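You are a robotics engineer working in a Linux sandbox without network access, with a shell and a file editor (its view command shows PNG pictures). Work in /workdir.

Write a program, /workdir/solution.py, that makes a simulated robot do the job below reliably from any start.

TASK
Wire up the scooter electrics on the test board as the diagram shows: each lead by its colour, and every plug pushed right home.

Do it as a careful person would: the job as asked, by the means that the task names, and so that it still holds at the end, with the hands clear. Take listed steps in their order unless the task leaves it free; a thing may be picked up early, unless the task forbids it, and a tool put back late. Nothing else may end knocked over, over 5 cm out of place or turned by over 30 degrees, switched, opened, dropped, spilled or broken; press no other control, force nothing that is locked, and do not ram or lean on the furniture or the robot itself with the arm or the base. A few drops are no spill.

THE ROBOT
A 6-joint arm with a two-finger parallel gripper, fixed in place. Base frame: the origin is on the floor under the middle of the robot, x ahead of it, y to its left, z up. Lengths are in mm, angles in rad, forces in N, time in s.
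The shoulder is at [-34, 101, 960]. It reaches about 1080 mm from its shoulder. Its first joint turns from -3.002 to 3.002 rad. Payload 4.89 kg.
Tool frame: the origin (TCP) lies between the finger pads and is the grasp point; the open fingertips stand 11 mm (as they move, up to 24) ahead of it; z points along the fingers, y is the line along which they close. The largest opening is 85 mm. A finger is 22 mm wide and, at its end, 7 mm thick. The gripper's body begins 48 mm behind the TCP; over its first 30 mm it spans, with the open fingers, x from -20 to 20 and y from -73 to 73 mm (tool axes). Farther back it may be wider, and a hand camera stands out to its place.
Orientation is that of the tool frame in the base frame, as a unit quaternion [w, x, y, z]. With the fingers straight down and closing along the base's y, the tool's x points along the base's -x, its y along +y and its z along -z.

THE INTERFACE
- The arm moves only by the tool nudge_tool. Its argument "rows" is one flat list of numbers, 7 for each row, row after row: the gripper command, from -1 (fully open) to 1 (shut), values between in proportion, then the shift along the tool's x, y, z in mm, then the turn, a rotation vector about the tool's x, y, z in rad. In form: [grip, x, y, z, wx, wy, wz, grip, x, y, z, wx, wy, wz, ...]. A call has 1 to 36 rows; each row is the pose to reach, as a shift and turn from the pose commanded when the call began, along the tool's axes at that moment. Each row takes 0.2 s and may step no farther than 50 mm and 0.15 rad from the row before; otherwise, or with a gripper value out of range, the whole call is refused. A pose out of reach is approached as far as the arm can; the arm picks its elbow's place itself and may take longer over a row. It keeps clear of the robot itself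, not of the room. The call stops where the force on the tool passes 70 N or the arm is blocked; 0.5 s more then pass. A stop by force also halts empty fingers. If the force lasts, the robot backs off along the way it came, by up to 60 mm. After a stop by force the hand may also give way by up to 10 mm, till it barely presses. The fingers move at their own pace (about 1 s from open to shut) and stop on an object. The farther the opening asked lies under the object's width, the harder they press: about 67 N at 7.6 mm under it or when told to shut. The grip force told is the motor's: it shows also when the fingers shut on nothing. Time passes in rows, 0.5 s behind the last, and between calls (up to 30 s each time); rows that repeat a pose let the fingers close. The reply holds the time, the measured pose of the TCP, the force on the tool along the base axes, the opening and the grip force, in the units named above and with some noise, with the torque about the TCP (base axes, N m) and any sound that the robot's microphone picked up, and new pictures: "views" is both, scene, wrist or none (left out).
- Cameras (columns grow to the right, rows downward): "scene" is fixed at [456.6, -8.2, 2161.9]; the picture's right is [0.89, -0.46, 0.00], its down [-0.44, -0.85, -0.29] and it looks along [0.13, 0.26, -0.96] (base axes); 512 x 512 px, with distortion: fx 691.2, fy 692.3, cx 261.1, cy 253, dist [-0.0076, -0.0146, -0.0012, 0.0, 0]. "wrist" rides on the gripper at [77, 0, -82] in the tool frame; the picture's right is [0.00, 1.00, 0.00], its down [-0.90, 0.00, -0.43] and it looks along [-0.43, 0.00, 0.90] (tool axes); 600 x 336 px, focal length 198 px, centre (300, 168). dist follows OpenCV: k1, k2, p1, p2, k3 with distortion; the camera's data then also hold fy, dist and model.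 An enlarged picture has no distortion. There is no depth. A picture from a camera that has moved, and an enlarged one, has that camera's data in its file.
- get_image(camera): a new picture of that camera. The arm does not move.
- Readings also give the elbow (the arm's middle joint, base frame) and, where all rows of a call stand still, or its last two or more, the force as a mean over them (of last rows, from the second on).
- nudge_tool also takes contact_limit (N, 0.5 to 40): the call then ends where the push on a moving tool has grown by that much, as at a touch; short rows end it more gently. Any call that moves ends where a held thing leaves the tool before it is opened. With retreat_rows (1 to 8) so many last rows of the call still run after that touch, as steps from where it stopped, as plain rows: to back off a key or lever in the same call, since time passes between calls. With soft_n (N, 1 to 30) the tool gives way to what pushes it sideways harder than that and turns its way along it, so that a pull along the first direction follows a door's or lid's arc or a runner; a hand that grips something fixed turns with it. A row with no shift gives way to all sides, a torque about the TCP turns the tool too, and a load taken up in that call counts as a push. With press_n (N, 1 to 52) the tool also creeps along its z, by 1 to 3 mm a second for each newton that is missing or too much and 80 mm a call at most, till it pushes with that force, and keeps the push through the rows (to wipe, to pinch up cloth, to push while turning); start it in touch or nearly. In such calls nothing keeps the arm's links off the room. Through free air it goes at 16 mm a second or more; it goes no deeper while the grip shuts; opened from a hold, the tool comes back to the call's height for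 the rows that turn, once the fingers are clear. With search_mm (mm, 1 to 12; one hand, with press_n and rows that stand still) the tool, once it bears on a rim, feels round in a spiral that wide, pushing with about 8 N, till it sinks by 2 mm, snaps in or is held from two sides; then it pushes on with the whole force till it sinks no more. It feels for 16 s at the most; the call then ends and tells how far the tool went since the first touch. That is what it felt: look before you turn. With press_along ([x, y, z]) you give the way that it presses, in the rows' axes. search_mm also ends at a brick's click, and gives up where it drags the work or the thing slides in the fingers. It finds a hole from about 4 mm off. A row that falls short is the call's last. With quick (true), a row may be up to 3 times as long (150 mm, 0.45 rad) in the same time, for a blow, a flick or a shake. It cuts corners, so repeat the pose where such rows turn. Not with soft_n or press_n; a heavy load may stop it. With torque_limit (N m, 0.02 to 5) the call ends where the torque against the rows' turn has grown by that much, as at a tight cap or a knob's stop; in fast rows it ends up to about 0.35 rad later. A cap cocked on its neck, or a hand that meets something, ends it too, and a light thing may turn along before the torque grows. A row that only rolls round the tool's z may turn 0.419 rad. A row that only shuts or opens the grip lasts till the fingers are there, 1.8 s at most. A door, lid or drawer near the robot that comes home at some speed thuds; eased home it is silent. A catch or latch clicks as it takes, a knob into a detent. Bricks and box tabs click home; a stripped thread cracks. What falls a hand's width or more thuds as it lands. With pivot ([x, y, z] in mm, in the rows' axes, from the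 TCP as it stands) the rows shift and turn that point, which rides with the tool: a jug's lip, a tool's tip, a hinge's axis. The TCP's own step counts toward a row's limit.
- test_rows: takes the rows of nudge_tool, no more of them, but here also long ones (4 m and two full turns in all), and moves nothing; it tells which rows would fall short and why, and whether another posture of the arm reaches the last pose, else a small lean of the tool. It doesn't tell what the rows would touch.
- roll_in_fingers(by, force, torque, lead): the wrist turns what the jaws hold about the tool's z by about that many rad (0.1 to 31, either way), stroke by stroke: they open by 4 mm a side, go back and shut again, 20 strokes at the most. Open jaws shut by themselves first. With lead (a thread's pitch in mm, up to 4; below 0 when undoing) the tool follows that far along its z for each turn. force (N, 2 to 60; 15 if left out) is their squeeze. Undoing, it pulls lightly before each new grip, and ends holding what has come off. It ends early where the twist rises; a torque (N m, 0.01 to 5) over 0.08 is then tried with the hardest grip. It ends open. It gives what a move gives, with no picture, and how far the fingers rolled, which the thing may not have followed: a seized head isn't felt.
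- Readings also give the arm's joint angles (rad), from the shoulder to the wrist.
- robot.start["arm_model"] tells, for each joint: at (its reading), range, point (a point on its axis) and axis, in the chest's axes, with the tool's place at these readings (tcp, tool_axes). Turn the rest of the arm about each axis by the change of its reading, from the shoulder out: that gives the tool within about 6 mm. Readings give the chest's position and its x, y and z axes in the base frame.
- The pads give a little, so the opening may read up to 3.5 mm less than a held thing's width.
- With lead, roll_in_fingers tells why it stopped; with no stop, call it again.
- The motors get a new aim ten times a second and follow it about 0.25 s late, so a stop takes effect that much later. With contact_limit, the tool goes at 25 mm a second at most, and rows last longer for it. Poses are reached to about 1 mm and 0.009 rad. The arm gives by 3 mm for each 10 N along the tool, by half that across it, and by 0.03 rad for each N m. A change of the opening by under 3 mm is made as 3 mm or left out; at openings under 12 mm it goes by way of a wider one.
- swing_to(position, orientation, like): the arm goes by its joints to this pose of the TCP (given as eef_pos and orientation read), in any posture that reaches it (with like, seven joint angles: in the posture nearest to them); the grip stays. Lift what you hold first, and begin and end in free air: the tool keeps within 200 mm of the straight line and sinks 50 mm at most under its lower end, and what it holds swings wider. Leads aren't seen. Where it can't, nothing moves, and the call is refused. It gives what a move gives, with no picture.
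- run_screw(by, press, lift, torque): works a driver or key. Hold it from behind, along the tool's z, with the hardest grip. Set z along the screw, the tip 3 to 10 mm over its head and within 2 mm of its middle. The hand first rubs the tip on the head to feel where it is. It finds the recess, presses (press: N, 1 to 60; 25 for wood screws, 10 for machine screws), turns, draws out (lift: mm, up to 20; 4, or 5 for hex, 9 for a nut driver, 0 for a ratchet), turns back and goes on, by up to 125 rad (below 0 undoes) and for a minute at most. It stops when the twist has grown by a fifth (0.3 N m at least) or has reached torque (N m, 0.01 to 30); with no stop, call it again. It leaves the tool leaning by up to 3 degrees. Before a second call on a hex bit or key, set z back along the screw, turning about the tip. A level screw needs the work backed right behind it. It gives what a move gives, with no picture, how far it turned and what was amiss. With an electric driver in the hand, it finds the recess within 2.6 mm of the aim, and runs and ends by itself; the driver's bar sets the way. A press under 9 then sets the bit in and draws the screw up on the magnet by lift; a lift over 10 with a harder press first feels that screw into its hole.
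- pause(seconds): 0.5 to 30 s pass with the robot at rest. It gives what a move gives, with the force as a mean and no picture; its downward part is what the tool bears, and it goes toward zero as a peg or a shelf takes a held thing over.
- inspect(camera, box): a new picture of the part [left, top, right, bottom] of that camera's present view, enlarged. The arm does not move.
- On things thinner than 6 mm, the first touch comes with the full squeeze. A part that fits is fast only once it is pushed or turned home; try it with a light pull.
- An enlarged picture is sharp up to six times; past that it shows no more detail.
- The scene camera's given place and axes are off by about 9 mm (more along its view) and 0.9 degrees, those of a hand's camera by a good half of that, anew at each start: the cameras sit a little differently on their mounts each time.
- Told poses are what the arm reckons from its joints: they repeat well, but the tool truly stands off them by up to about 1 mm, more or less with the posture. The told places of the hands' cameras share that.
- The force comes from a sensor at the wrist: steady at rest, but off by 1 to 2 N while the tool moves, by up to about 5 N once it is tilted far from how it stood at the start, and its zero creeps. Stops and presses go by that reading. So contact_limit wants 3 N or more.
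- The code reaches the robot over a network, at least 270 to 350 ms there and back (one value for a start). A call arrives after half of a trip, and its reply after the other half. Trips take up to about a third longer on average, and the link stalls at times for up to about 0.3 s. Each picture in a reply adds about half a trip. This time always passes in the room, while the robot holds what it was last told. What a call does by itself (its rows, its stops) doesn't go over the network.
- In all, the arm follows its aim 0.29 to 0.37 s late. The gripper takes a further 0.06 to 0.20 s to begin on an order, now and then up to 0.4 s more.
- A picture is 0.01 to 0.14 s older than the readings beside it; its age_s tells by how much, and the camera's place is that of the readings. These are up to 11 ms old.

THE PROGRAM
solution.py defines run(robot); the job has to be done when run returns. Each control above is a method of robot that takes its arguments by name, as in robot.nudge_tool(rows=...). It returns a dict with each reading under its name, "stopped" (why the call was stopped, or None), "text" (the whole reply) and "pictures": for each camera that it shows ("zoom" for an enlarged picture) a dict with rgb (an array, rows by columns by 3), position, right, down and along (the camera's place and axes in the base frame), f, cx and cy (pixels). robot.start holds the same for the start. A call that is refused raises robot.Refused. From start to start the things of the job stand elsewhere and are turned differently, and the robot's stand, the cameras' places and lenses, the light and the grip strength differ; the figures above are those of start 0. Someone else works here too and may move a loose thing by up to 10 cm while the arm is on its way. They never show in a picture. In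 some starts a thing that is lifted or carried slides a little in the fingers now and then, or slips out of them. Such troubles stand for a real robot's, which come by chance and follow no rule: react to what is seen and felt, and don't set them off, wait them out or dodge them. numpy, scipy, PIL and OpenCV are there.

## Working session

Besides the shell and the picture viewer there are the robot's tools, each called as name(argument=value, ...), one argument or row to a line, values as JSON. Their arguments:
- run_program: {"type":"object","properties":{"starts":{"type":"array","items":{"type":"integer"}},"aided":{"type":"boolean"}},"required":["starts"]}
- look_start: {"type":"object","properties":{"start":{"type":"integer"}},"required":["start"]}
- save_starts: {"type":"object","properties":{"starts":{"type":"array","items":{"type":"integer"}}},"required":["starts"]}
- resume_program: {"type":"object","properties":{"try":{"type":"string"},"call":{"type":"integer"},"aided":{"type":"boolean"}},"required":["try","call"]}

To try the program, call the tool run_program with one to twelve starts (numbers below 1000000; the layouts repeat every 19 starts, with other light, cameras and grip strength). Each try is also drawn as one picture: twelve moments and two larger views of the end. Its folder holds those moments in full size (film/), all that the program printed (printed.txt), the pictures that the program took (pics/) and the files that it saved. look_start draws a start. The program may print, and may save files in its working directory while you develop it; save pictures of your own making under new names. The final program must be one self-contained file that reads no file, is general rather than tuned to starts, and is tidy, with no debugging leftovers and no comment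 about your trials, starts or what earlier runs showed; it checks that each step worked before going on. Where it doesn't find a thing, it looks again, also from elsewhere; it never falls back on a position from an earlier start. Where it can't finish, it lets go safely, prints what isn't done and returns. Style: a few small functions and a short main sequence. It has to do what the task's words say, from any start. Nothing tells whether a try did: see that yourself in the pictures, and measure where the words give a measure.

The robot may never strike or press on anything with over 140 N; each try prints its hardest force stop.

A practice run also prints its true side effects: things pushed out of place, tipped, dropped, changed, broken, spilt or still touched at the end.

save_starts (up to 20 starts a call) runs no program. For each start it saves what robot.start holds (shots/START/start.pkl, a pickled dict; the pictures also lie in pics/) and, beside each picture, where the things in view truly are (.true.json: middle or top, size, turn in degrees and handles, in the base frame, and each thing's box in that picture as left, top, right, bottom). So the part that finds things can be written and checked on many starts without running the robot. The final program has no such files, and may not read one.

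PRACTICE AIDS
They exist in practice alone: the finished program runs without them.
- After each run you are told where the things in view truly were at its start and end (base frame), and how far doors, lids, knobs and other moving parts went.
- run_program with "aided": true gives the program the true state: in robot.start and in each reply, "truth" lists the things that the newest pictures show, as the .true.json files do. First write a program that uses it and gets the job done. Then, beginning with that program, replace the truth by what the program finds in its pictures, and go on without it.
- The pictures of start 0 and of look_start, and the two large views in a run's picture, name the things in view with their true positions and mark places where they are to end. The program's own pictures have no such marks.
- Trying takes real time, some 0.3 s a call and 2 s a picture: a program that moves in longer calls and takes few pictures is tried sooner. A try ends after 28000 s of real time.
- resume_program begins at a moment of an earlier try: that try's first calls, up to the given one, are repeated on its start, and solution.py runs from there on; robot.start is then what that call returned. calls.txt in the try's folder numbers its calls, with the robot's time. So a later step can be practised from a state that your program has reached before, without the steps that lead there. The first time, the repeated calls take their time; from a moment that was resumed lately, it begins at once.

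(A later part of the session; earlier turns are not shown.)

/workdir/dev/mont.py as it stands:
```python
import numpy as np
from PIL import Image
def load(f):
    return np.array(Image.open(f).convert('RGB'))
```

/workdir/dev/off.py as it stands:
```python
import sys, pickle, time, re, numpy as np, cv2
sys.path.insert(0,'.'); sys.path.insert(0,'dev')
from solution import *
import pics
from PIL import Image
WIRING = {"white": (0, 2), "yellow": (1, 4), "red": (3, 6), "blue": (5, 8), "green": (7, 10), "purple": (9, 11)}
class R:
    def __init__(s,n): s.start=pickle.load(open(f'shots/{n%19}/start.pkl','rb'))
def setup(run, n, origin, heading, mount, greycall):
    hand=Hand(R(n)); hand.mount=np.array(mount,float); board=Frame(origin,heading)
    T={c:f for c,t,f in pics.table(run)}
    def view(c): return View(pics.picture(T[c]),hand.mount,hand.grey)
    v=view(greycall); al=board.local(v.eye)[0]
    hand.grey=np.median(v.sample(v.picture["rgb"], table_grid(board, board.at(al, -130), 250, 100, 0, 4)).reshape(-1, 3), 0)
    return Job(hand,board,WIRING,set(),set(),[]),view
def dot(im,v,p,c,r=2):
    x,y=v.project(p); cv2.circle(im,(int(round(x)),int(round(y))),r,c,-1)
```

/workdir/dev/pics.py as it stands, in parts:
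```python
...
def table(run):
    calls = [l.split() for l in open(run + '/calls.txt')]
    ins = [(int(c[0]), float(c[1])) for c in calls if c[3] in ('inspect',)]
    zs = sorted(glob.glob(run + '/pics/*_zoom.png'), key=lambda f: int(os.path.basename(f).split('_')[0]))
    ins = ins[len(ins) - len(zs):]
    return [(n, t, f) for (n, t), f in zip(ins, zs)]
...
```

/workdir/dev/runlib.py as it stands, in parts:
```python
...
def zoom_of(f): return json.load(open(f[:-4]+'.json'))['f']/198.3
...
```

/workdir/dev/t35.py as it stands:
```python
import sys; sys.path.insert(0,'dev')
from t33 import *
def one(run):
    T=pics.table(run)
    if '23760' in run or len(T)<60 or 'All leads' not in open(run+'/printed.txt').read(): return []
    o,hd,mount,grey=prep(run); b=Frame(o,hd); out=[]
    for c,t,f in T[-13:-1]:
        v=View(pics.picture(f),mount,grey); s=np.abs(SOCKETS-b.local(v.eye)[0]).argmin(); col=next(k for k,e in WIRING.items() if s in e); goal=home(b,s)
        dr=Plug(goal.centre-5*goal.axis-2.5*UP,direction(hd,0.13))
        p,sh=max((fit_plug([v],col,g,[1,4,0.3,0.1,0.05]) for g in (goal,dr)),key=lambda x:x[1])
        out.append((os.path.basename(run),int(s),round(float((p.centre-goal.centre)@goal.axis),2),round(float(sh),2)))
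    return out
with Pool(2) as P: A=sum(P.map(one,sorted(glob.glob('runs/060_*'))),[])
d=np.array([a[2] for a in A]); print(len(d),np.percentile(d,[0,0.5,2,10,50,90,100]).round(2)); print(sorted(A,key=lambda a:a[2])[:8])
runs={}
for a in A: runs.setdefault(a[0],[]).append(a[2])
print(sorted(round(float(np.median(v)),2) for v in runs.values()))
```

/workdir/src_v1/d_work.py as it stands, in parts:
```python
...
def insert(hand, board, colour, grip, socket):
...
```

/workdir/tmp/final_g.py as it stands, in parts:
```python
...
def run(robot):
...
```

run_program(
  starts=[431773,419301,165065,127547,705087,343183,683897,603803,274241,299914,257693,108494],
)

```text
start 431773: the program ran to its end; ended at 694 s after 315 calls; force stops 0; side effects: none; picture: runs/073_start431773/film.png
truly, at the start (base frame, mm): yellow lead middle [349.0, 476.0, 743.0]; yellow plug middle [352.0, 574.0, 746.0], turned -24.0 degrees; yellow plug middle [418.0, 545.0, 746.0], turned -24.0 degrees; red lead middle [442.0, 342.0, 743.0]; red plug middle [468.0, 438.0, 746.0], turned -37.0 degrees; red plug middle [525.0, 395.0, 746.0], turned -37.0 degrees; white lead middle [523.0, 299.0, 743.0]; white plug middle [579.0, 380.0, 746.0], turned -56.0 degrees; white plug middle [619.0, 320.0, 746.0], turned -56.0 degrees; purple lead middle [658.0, 233.0, 743.0]; purple plug middle [712.0, 315.0, 746.0], turned -55.0 degrees; purple plug middle [754.0, 256.0, 746.0], turned -55.0 degrees; blue lead middle [778.0, 96.0, 743.0]; blue plug middle [818.0, 185.0, 746.0], turned -45.0 degrees; blue plug middle [869.0, 134.0, 746.0], turned -45.0 degrees; green lead middle [823.0, -51.0, 743.0]
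truly, at the end (base frame, mm): yellow lead middle [555.0, 430.0, 767.0]; yellow plug middle [539.0, 554.0, 782.0], turned -45.0 degrees; yellow plug middle [677.0, 416.0, 782.0], turned -46.0 degrees; red lead middle [654.0, 329.0, 765.0]; red plug middle [642.0, 451.0, 782.0], turned -45.0 degrees; red plug middle [776.0, 317.0, 782.0], turned -45.0 degrees; white lead middle [463.0, 510.0, 766.0]; white plug middle [472.0, 621.0, 782.0], turned -45.0 degrees; white plug middle [575.0, 518.0, 782.0], turned -45.0 degrees; purple lead middle [878.0, 97.0, 766.0]; purple plug middle [882.0, 211.0, 782.0], turned -45.0 degrees; purple plug middle [992.0, 101.0, 782.0], turned -45.0 degrees; blue lead middle [725.0, 258.0, 768.0]; blue plug middle [713.0, 380.0, 782.0], turned -44.0 degrees; blue plug middle [847.0, 246.0, 782.0], turned -45.0 degrees; green lead middle [818.0, 162.0, 766.0]
All leads are plugged in.

start 419301: the program ran to its end; ended at 670 s after 306 calls; force stops 0; side effects: none; picture: runs/073_start419301/film.png
truly, at the start (base frame, mm): yellow lead middle [359.0, 606.0, 743.0]; yellow plug middle [399.0, 696.0, 746.0], turned -45.0 degrees; yellow plug middle [450.0, 645.0, 746.0], turned -45.0 degrees; red lead middle [510.0, 311.0, 741.0]; red plug middle [510.0, 410.0, 746.0], turned -22.0 degrees; red plug middle [577.0, 384.0, 747.0], turned -22.0 degrees; white lead middle [593.0, 367.0, 743.0]; white plug middle [604.0, 465.0, 746.0], turned -28.0 degrees; white plug middle [668.0, 431.0, 746.0], turned -28.0 degrees; purple lead middle [671.0, 306.0, 743.0]; purple plug middle [734.0, 382.0, 746.0], turned -61.0 degrees; purple plug middle [769.0, 319.0, 746.0], turned -61.0 degrees; blue lead middle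 [762.0, 169.0, 743.0]; blue plug middle [804.0, 255.0, 746.0], turned -44.0 degrees; blue plug middle [856.0, 204.0, 746.0], turned -44.0 degrees; green lead middle [741.0, 76.0, 741.0]
truly, at the end (base frame, mm): yellow lead middle [555.0, 501.0, 768.0]; yellow plug middle [539.0, 624.0, 782.0], turned -45.0 degrees; yellow plug middle [677.0, 487.0, 782.0], turned -45.0 degrees; red lead middle [655.0, 400.0, 765.0]; red plug middle [642.0, 522.0, 782.0], turned -45.0 degrees; red plug middle [776.0, 388.0, 782.0], turned -45.0 degrees; white lead middle [464.0, 580.0, 766.0]; white plug middle [472.0, 691.0, 782.0], turned -45.0 degrees; white plug middle [575.0, 589.0, 782.0], turned -45.0 degrees; purple lead middle [878.0, 167.0, 767.0]; purple plug middle [882.0, 281.0, 782.0], turned -45.0 degrees; purple plug middle [992.0, 172.0, 783.0], turned -45.0 degrees; blue lead middle [723.0, 331.0, 767.0]; blue plug middle [713.0, 451.0, 782.0], turned -45.0 degrees; blue plug middle [847.0, 317.0, 782.0], turned -45.0 degrees; green lead middle [818.0, 233.0, 767.0]
All leads are plugged in.

start 165065: the program ran to its end; ended at 749 s after 331 calls; force stops 0; side effects: none; picture: runs/073_start165065/film.png
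truly, at the start (base frame, mm): yellow lead middle [324.0, 438.0, 743.0]; yellow plug middle [329.0, 537.0, 746.0], turned -25.0 degrees; yellow plug middle [395.0, 507.0, 746.0], turned -25.0 degrees; red lead middle [443.0, 404.0, 743.0]; red plug middle [482.0, 495.0, 746.0], turned -45.0 degrees; red plug middle [533.0, 444.0, 746.0], turned -45.0 degrees; white lead middle [516.0, 293.0, 743.0]; white plug middle [557.0, 384.0, 746.0], turned -46.0 degrees; white plug middle [607.0, 332.0, 746.0], turned -46.0 degrees; purple lead middle [592.0, 187.0, 743.0]; purple plug middle [638.0, 274.0, 746.0], turned -50.0 degrees; purple plug middle [685.0, 219.0, 746.0], turned -50.0 degrees; blue lead middle [673.0, 94.0, 743.0]; blue plug middle [710.0, 185.0, 746.0], turned -43.0 degrees; blue plug middle [762.0, 136.0, 746.0], turned -43.0 degrees; green lead middle [741.0, -24.0, 743.0]
truly, at the end (base frame, mm): yellow lead middle [485.0, 430.0, 766.0]; yellow plug middle [469.0, 553.0, 781.0], turned -45.0 degrees; yellow plug middle [606.0, 416.0, 782.0], turned -45.0 degrees; red lead middle [584.0, 329.0, 764.0]; red plug middle [571.0, 451.0, 782.0], turned -45.0 degrees; red plug middle [705.0, 317.0, 782.0], turned -45.0 degrees; white lead middle [393.0, 509.0, 765.0]; white plug middle [401.0, 621.0, 782.0], turned -45.0 degrees; white plug middle [504.0, 518.0, 782.0], turned -45.0 degrees; purple lead middle [807.0, 97.0, 765.0]; purple plug middle [812.0, 210.0, 782.0], turned -45.0 degrees; purple plug middle [921.0, 101.0, 782.0], turned -45.0 degrees; blue lead middle [654.0, 259.0, 765.0]; blue plug middle [642.0, 380.0, 782.0], turned -45.0 degrees; blue plug middle [776.0, 246.0, 781.0], turned -45.0 degrees; green lead middle [748.0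, 162.0, 765.0]
Setback with the green lead: the plug did not snap in while it was held.
All leads are plugged in.

start 127547: the program ran to its end; ended at 712 s after 323 calls; force stops 0; side effects: none; picture: runs/073_start127547/film.png
truly, at the start (base frame, mm): yellow lead middle [345.0, 398.0, 741.0]; yellow plug middle [383.0, 488.0, 746.0], turned -44.0 degrees; yellow plug middle [434.0, 438.0, 746.0], turned -44.0 degrees; red lead middle [425.0, 445.0, 743.0]; red plug middle [462.0, 541.0, 746.0], turned -62.0 degrees; red plug middle [496.0, 478.0, 746.0], turned -62.0 degrees; white lead middle [492.0, 375.0, 743.0]; white plug middle [566.0, 440.0, 746.0], turned -70.0 degrees; white plug middle [591.0, 372.0, 746.0], turned -70.0 degrees; purple lead middle [630.0, 226.0, 744.0]; purple plug middle [662.0, 320.0, 746.0], turned -40.0 degrees; purple plug middle [717.0, 274.0, 747.0], turned -40.0 degrees; blue lead middle [682.0, 181.0, 743.0]; blue plug middle [754.0, 249.0, 746.0], turned -67.0 degrees; blue plug middle [781.0, 182.0, 746.0], turned -68.0 degrees; green lead middle [853.0, -8.0, 743.0]
truly, at the end (base frame, mm): yellow lead middle [520.0, 465.0, 767.0]; yellow plug middle [504.0, 589.0, 782.0], turned -45.0 degrees; yellow plug middle [642.0, 451.0, 782.0], turned -45.0 degrees; red lead middle [628.0, 362.0, 762.0]; red plug middle [607.0, 486.0, 782.0], turned -45.0 degrees; red plug middle [741.0, 352.0, 782.0], turned -45.0 degrees; white lead middle [429.0, 544.0, 765.0]; white plug middle [437.0, 656.0, 782.0], turned -45.0 degrees; white plug middle [539.0, 553.0, 782.0], turned -45.0 degrees; purple lead middle [842.0, 132.0, 772.0]; purple plug middle [957.0, 136.0, 782.0], turned 135.0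 degrees; purple plug middle [847.0, 246.0, 782.0], turned 135.0 degrees; blue lead middle [689.0, 294.0, 769.0]; blue plug middle [677.0, 416.0, 782.0], turned -45.0 degrees; blue plug middle [811.0, 281.0, 781.0], turned -45.0 degrees; green lead middle [783.0, 197.0, 766.0]
All leads are plugged in.

start 705087: the program ran to its end; ended at 684 s after 309 calls; force stops 0; side effects: none; picture: runs/073_start705087/film.png
truly, at the start (base frame, mm): yellow lead middle [304.0, 411.0, 743.0]; yellow plug middle [299.0, 509.0, 746.0], turned -18.0 degrees; yellow plug middle [367.0, 486.0, 746.0], turned -18.0 degrees; red lead middle [390.0, 345.0, 743.0]; red plug middle [427.0, 437.0, 746.0], turned -44.0 degrees; red plug middle [479.0, 387.0, 746.0], turned -44.0 degrees; white lead middle [545.0, 213.0, 743.0]; white plug middle [577.0, 306.0, 746.0], turned -40.0 degrees; white plug middle [632.0, 260.0, 746.0], turned -40.0 degrees; purple lead middle [600.0, 222.0, 744.0]; purple plug middle [639.0, 312.0, 746.0], turned -45.0 degrees; purple plug middle [691.0, 261.0, 746.0], turned -45.0 degrees; blue lead middle [705.0, 115.0, 743.0]; blue plug middle [707.0, 214.0, 746.0], turned -23.0 degrees; blue plug middle [774.0, 186.0, 746.0], turned -23.0 degrees; green lead middle [744.0, 38.0, 743.0]
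truly, at the end (base frame, mm): yellow lead middle [485.0, 430.0, 767.0]; yellow plug middle [469.0, 554.0, 782.0], turned -45.0 degrees; yellow plug middle [606.0, 416.0, 782.0], turned -45.0 degrees; red lead middle [584.0, 329.0, 765.0]; red plug middle [571.0, 451.0, 782.0], turned -45.0 degrees; red plug middle [705.0, 317.0, 782.0], turned -46.0 degrees; white lead middle [393.0, 509.0, 765.0]; white plug middle [401.0, 621.0, 782.0], turned -45.0 degrees; white plug middle [504.0, 518.0, 781.0], turned -45.0 degrees; purple lead middle [808.0, 97.0, 765.0]; purple plug middle [812.0, 211.0, 782.0], turned -45.0 degrees; purple plug middle [921.0, 101.0, 781.0], turned -44.0 degrees; blue lead middle [654.0, 259.0, 767.0]; blue plug middle [642.0, 380.0, 782.0], turned -45.0 degrees; blue plug middle [776.0, 246.0, 782.0], turned -45.0 degrees; green lead middle [748.0, 162.0, 767.0]
All leads are plugged in.

start 343183: the program ran to its end; ended at 680 s after 318 calls; force stops 0; side effects: none; picture: runs/073_start343183/film.png
truly, at the start (base frame, mm): yellow lead middle [289.0, 332.0, 742.0]; yellow plug middle [353.0, 407.0, 746.0], turned -62.0 degrees; yellow plug middle [387.0, 344.0, 746.0], turned -62.0 degrees; red lead middle [471.0, 266.0, 743.0]; red plug middle [488.0, 363.0, 746.0], turned -32.0 degrees; red plug middle [550.0, 326.0, 746.0], turned -32.0 degrees; white lead middle [536.0, 211.0, 743.0]; white plug middle [604.0, 282.0, 746.0], turned -65.0 degrees; white plug middle [634.0, 217.0, 746.0], turned -65.0 degrees; purple lead middle [617.0, 130.0, 743.0]; purple plug middle [686.0, 200.0, 746.0], turned -66.0 degrees; purple plug middle [715.0, 134.0, 746.0], turned -66.0 degrees; blue lead middle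 [671.0, -5.0, 743.0]; blue plug middle [751.0, 53.0, 746.0], turned -75.0 degrees; blue plug middle [769.0, -17.0, 746.0], turned -75.0 degrees; green lead middle [791.0, -133.0, 743.0]
truly, at the end (base frame, mm): yellow lead middle [555.0, 289.0, 768.0]; yellow plug middle [539.0, 412.0, 782.0], turned -45.0 degrees; yellow plug middle [677.0, 274.0, 782.0], turned -45.0 degrees; red lead middle [654.0, 188.0, 765.0]; red plug middle [642.0, 309.0, 782.0], turned -45.0 degrees; red plug middle [776.0, 175.0, 782.0], turned -46.0 degrees; white lead middle [464.0, 367.0, 766.0]; white plug middle [472.0, 479.0, 782.0], turned -45.0 degrees; white plug middle [575.0, 377.0, 782.0], turned -45.0 degrees; purple lead middle [878.0, -44.0, 765.0]; purple plug middle [882.0, 69.0, 782.0], turned -45.0 degrees; purple plug middle [992.0, -41.0, 782.0], turned -45.0 degrees; blue lead middle [724.0, 117.0, 767.0]; blue plug middle [713.0, 239.0, 782.0], turned -45.0 degrees; blue plug middle [847.0, 104.0, 781.0], turned -45.0 degrees; green lead middle [819.0, 21.0, 766.0]
All leads are plugged in.

start 683897: the program ran to its end; ended at 716 s after 314 calls; force stops 0; side effects: none; picture: runs/073_start683897/film.png
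truly, at the start (base frame, mm): yellow lead middle [279.0, 485.0, 743.0]; yellow plug middle [330.0, 569.0, 746.0], turned -53.0 degrees; yellow plug middle [374.0, 512.0, 746.0], turned -53.0 degrees; red lead middle [411.0, 242.0, 743.0]; red plug middle [395.0, 340.0, 746.0], turned -12.0 degrees; red plug middle [465.0, 325.0, 746.0], turned -12.0 degrees; white lead middle [518.0, 181.0, 743.0]; white plug middle [506.0, 279.0, 746.0], turned -14.0 degrees; white plug middle [576.0, 261.0, 746.0], turned -14.0 degrees; purple lead middle [626.0, 129.0, 743.0]; purple plug middle [648.0, 225.0, 746.0], turned -34.0 degrees; purple plug middle [707.0, 185.0, 746.0], turned -34.0 degrees; blue lead middle [710.0, 29.0, 743.0]; blue plug middle [740.0, 123.0, 746.0], turned -39.0 degrees; blue plug middle [796.0, 77.0, 746.0], turned -39.0 degrees; green lead middle [817.0, -61.0, 743.0]
truly, at the end (base frame, mm): yellow lead middle [484.0, 359.0, 766.0]; yellow plug middle [468.0, 483.0, 781.0], turned -45.0 degrees; yellow plug middle [606.0, 345.0, 782.0], turned -46.0 degrees; red lead middle [584.0, 258.0, 764.0]; red plug middle [571.0, 380.0, 782.0], turned -45.0 degrees; red plug middle [705.0, 246.0, 782.0], turned -45.0 degrees; white lead middle [393.0, 438.0, 764.0]; white plug middle [401.0, 550.0, 781.0], turned -46.0 degrees; white plug middle [504.0, 448.0, 782.0], turned -45.0 degrees; purple lead middle [807.0, 26.0, 766.0]; purple plug middle [812.0, 140.0, 782.0], turned -45.0 degrees; purple plug middle [921.0, 30.0, 782.0], turned -45.0 degrees; blue lead middle [654.0, 188.0, 767.0]; blue plug middle [642.0, 310.0, 782.0], turned -45.0 degrees; blue plug middle [776.0, 175.0, 782.0], turned -45.0 degrees; green lead middle [747.0, 91.0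, 767.0]
All leads are plugged in.

start 603803: the program ran to its end; ended at 695 s after 314 calls; force stops 0; side effects: none; picture: runs/073_start603803/film.png
truly, at the start (base frame, mm): yellow lead middle [446.0, 381.0, 743.0]; yellow plug middle [422.0, 477.0, 746.0], turned -8.0 degrees; yellow plug middle [494.0, 467.0, 746.0], turned -8.0 degrees; red lead middle [540.0, 371.0, 743.0]; red plug middle [577.0, 463.0, 746.0], turned -43.0 degrees; red plug middle [629.0, 414.0, 746.0], turned -43.0 degrees; white lead middle [623.0, 234.0, 743.0]; white plug middle [651.0, 329.0, 746.0], turned -38.0 degrees; white plug middle [708.0, 285.0, 746.0], turned -38.0 degrees; purple lead middle [703.0, 142.0, 743.0]; purple plug middle [746.0, 231.0, 746.0], turned -47.0 degrees; purple plug middle [795.0, 178.0, 746.0], turned -47.0 degrees; blue lead middle [796.0, 68.0, 743.0]; blue plug middle [827.0, 161.0, 746.0], turned -39.0 degrees; blue plug middle [883.0, 116.0, 746.0], turned -39.0 degrees; green lead middle [910.0, -40.0, 743.0]
truly, at the end (base frame, mm): yellow lead middle [590.0, 395.0, 767.0]; yellow plug middle [575.0, 518.0, 782.0], turned -45.0 degrees; yellow plug middle [712.0, 380.0, 782.0], turned -45.0 degrees; red lead middle [690.0, 294.0, 765.0]; red plug middle [677.0, 416.0, 782.0], turned -45.0 degrees; red plug middle [811.0, 281.0, 782.0], turned -46.0 degrees; white lead middle [500.0, 473.0, 765.0]; white plug middle [507.0, 585.0, 782.0], turned -45.0 degrees; white plug middle [610.0, 483.0, 782.0], turned -45.0 degrees; purple lead middle [913.0, 61.0, 768.0]; purple plug middle [918.0, 175.0, 782.0], turned -45.0 degrees; purple plug middle [1027.0, 65.0, 783.0], turned -45.0 degrees; blue lead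 middle [760.0, 223.0, 767.0]; blue plug middle [748.0, 345.0, 782.0], turned -45.0 degrees; blue plug middle [882.0, 211.0, 782.0], turned -45.0 degrees; green lead middle [853.0, 126.0, 768.0]
All leads are plugged in.

start 274241: the program ran to its end; ended at 684 s after 315 calls; force stops 0; side effects: none; picture: runs/073_start274241/film.png
truly, at the start (base frame, mm): yellow lead middle [325.0, 430.0, 743.0]; yellow plug middle [335.0, 528.0, 746.0], turned -27.0 degrees; yellow plug middle [399.0, 495.0, 746.0], turned -27.0 degrees; red lead middle [407.0, 316.0, 743.0]; red plug middle [422.0, 413.0, 746.0], turned -30.0 degrees; red plug middle [484.0, 377.0, 746.0], turned -30.0 degrees; white lead middle [499.0, 175.0, 743.0]; white plug middle [499.0, 274.0, 746.0], turned -21.0 degrees; white plug middle [566.0, 248.0, 746.0], turned -21.0 degrees; purple lead middle [577.0, 134.0, 743.0]; purple plug middle [639.0, 211.0, 746.0], turned -61.0 degrees; purple plug middle [674.0, 148.0, 746.0], turned -61.0 degrees; blue lead middle [695.0, 31.0, 743.0]; blue plug middle [712.0, 127.0, 746.0], turned -31.0 degrees; blue plug middle [774.0, 90.0, 746.0], turned -31.0 degrees; green lead middle [738.0, -94.0, 743.0]
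truly, at the end (base frame, mm): yellow lead middle [484.0, 359.0, 767.0]; yellow plug middle [469.0, 483.0, 782.0], turned -45.0 degrees; yellow plug middle [606.0, 345.0, 782.0], turned -46.0 degrees; red lead middle [584.0, 258.0, 764.0]; red plug middle [571.0, 380.0, 782.0], turned -44.0 degrees; red plug middle [705.0, 246.0, 782.0], turned -46.0 degrees; white lead middle [393.0, 438.0, 765.0]; white plug middle [401.0, 550.0, 782.0], turned -46.0 degrees; white plug middle [504.0, 448.0, 782.0], turned -45.0 degrees; purple lead middle [807.0, 26.0, 766.0]; purple plug middle [812.0, 140.0, 782.0], turned -45.0 degrees; purple plug middle [921.0, 30.0, 782.0], turned -45.0 degrees; blue lead middle [654.0, 188.0, 767.0]; blue plug middle [642.0, 310.0, 782.0], turned -45.0 degrees; blue plug middle [776.0, 175.0, 782.0], turned -45.0 degrees; green lead middle [747.0, 91.0, 768.0]
All leads are plugged in.

start 299914: the program ran to its end; ended at 683 s after 307 calls; force stops 0; side effects: none; picture: runs/073_start299914/film.png
truly, at the start (base frame, mm): yellow lead middle [323.0, 419.0, 741.0]; yellow plug middle [348.0, 514.0, 746.0], turned -36.0 degrees; yellow plug middle [406.0, 472.0, 746.0], turned -36.0 degrees; red lead middle [448.0, 415.0, 743.0]; red plug middle [512.0, 490.0, 746.0], turned -62.0 degrees; red plug middle [546.0, 427.0, 746.0], turned -62.0 degrees; white lead middle [608.0, 300.0, 743.0]; white plug middle [630.0, 396.0, 746.0], turned -34.0 degrees; white plug middle [689.0, 356.0, 746.0], turned -34.0 degrees; purple lead middle [663.0, 208.0, 743.0]; purple plug middle [723.0, 286.0, 746.0], turned -59.0 degrees; purple plug middle [760.0, 224.0, 746.0], turned -59.0 degrees; blue lead middle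 [721.0, 54.0, 743.0]; blue plug middle [740.0, 150.0, 746.0], turned -32.0 degrees; blue plug middle [801.0, 112.0, 746.0], turned -32.0 degrees; green lead middle [841.0, -11.0, 743.0]
truly, at the end (base frame, mm): yellow lead middle [555.0, 430.0, 768.0]; yellow plug middle [539.0, 553.0, 782.0], turned -45.0 degrees; yellow plug middle [677.0, 416.0, 782.0], turned -45.0 degrees; red lead middle [655.0, 329.0, 765.0]; red plug middle [642.0, 451.0, 782.0], turned -45.0 degrees; red plug middle [776.0, 317.0, 782.0], turned -45.0 degrees; white lead middle [464.0, 509.0, 765.0]; white plug middle [472.0, 621.0, 782.0], turned -45.0 degrees; white plug middle [575.0, 518.0, 782.0], turned -45.0 degrees; purple lead middle [878.0, 97.0, 765.0]; purple plug middle [882.0, 210.0, 782.0], turned -45.0 degrees; purple plug middle [992.0, 101.0, 782.0], turned -45.0 degrees; blue lead middle [725.0, 259.0, 767.0]; blue plug middle [713.0, 380.0, 782.0], turned -45.0 degrees; blue plug middle [847.0, 246.0, 782.0], turned -45.0 degrees; green lead middle [818.0, 162.0, 766.0]
All leads are plugged in.

start 257693: the program ran to its end; ended at 695 s after 317 calls; force stops 0; side effects: none; picture: runs/073_start257693/film.png
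truly, at the start (base frame, mm): yellow lead middle [295.0, 447.0, 743.0]; yellow plug middle [340.0, 534.0, 746.0], turned -48.0 degrees; yellow plug middle [388.0, 481.0, 746.0], turned -48.0 degrees; red lead middle [371.0, 279.0, 743.0]; red plug middle [384.0, 377.0, 746.0], turned -29.0 degrees; red plug middle [447.0, 341.0, 746.0], turned -29.0 degrees; white lead middle [478.0, 175.0, 743.0]; white plug middle [524.0, 262.0, 746.0], turned -49.0 degrees; white plug middle [571.0, 208.0, 746.0], turned -49.0 degrees; purple lead middle [606.0, 149.0, 743.0]; purple plug middle [648.0, 238.0, 746.0], turned -47.0 degrees; purple plug middle [698.0, 186.0, 746.0], turned -47.0 degrees; blue lead middle [696.0, -7.0, 743.0]; blue plug middle [707.0, 91.0, 746.0], turned -28.0 degrees; blue plug middle [771.0, 57.0, 746.0], turned -28.0 degrees; green lead middle [776.0, -67.0, 743.0]
truly, at the end (base frame, mm): yellow lead middle [484.0, 359.0, 767.0]; yellow plug middle [469.0, 483.0, 782.0], turned -45.0 degrees; yellow plug middle [606.0, 345.0, 782.0], turned -46.0 degrees; red lead middle [584.0, 258.0, 765.0]; red plug middle [571.0, 380.0, 781.0], turned -45.0 degrees; red plug middle [705.0, 246.0, 782.0], turned -46.0 degrees; white lead middle [395.0, 438.0, 763.0]; white plug middle [401.0, 550.0, 782.0], turned -45.0 degrees; white plug middle [504.0, 448.0, 782.0], turned -45.0 degrees; purple lead middle [808.0, 26.0, 765.0]; purple plug middle [812.0, 140.0, 782.0], turned -45.0 degrees; purple plug middle [921.0, 30.0, 782.0], turned -45.0 degrees; blue lead middle [654.0, 188.0, 768.0]; blue plug middle [642.0, 309.0, 782.0], turned -44.0 degrees; blue plug middle [776.0, 175.0, 782.0], turned -45.0 degrees; green lead middle [747.0, 91.0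, 766.0]
All leads are plugged in.

start 108494: the program ran to its end; ended at 672 s after 302 calls; force stops 0; side effects: none; picture: runs/073_start108494/film.png
truly, at the start (base frame, mm): yellow lead middle [416.0, 409.0, 743.0]; yellow plug middle [430.0, 506.0, 746.0], turned -29.0 degrees; yellow plug middle [492.0, 471.0, 746.0], turned -29.0 degrees; red lead middle [523.0, 375.0, 743.0]; red plug middle [564.0, 465.0, 746.0], turned -46.0 degrees; red plug middle [614.0, 413.0, 746.0], turned -46.0 degrees; white lead middle [611.0, 260.0, 743.0]; white plug middle [659.0, 346.0, 746.0], turned -50.0 degrees; white plug middle [705.0, 291.0, 746.0], turned -50.0 degrees; purple lead middle [715.0, 166.0, 743.0]; purple plug middle [750.0, 258.0, 746.0], turned -42.0 degrees; purple plug middle [803.0, 210.0, 746.0], turned -42.0 degrees; blue lead middle [651.0, 114.0, 742.0]; blue plug middle [724.0, 179.0, 747.0], turned -69.0 degrees; blue plug middle [749.0, 112.0, 746.0], turned -69.0 degrees; green lead middle [874.0, 12.0, 743.0]
truly, at the end (base frame, mm): yellow lead middle [591.0, 394.0, 767.0]; yellow plug middle [575.0, 518.0, 782.0], turned -45.0 degrees; yellow plug middle [713.0, 380.0, 782.0], turned -45.0 degrees; red lead middle [690.0, 293.0, 765.0]; red plug middle [677.0, 416.0, 782.0], turned -45.0 degrees; red plug middle [812.0, 281.0, 782.0], turned -45.0 degrees; white lead middle [499.0, 473.0, 766.0]; white plug middle [507.0, 585.0, 782.0], turned -45.0 degrees; white plug middle [610.0, 483.0, 782.0], turned -45.0 degrees; purple lead middle [913.0, 62.0, 766.0]; purple plug middle [918.0, 175.0, 782.0], turned -45.0 degrees; purple plug middle [1027.0, 65.0, 782.0], turned -45.0 degrees; blue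 lead middle [760.0, 223.0, 768.0]; blue plug middle [748.0, 345.0, 782.0], turned -45.0 degrees; blue plug middle [882.0, 211.0, 782.0], turned -45.0 degrees; green lead middle [853.0, 127.0, 767.0]
All leads are plugged in.
```

```bash
cd /workdir && sed -i -E "s#0[0-9][0-9]_#073_#" dev/t35.py && timeout 550 python3 dev/t35.py; python3 - <<'E'
import sys; sys.path.insert(0,'dev')
import pics, subprocess
from runlib import zoom_of
T=pics.table('runs/073_start165065'); L=[(n,round(zoom_of(f),1)) for n,t,f in T if zoom_of(f)>3.5]; print(L)
k=[i for i,(n,z) in enumerate(L) if z>3.9][0]
sel=[L[k-1][0],L[k][0],L[k+1][0]]+[L[-5][0],L[-2][0],L[-1][0]]
subprocess.run('S=0.7 python3 dev/pics.py runs/073_start165065 3 tmp/m.png '+' '.join(map(str,sel)),shell=True)
E
```

```text
144 [-0.31 -0.25 -0.17 -0.04  0.32  0.54  1.05]
[('073_start603803', 0, -0.31, 1.0), ('073_start705087', 2, -0.23, 1.0), ('073_start603803', 10, -0.2, 0.76), ('073_start165065', 1, -0.16, 1.0), ('073_start257693', 10, -0.16, 0.56), ('073_start683897', 0, -0.15, 1.0), ('073_start603803', 2, -0.14, 0.94), ('073_start603803', 11, -0.13, 1.0)]
[0.11, 0.11, 0.2, 0.29, 0.31, 0.32, 0.33, 0.35, 0.38, 0.41, 0.41, 0.43]
6
[(35, 3.8), (54, 3.8), (74, 3.8), (95, 3.8), (116, 3.8), (135, 3.8), (156, 3.8), (168, 4.0), (180, 4.0), (191, 3.8), (226, 3.8), (243, 3.8), (280, 3.8), (299, 3.8), (307, 4.0), (309, 4.0), (311, 4.0), (313, 4.0), (315, 4.0), (317, 4.0), (319, 4.0), (321, 4.0), (323, 4.0), (325, 4.0), (327, 4.0), (329, 4.0)]
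```

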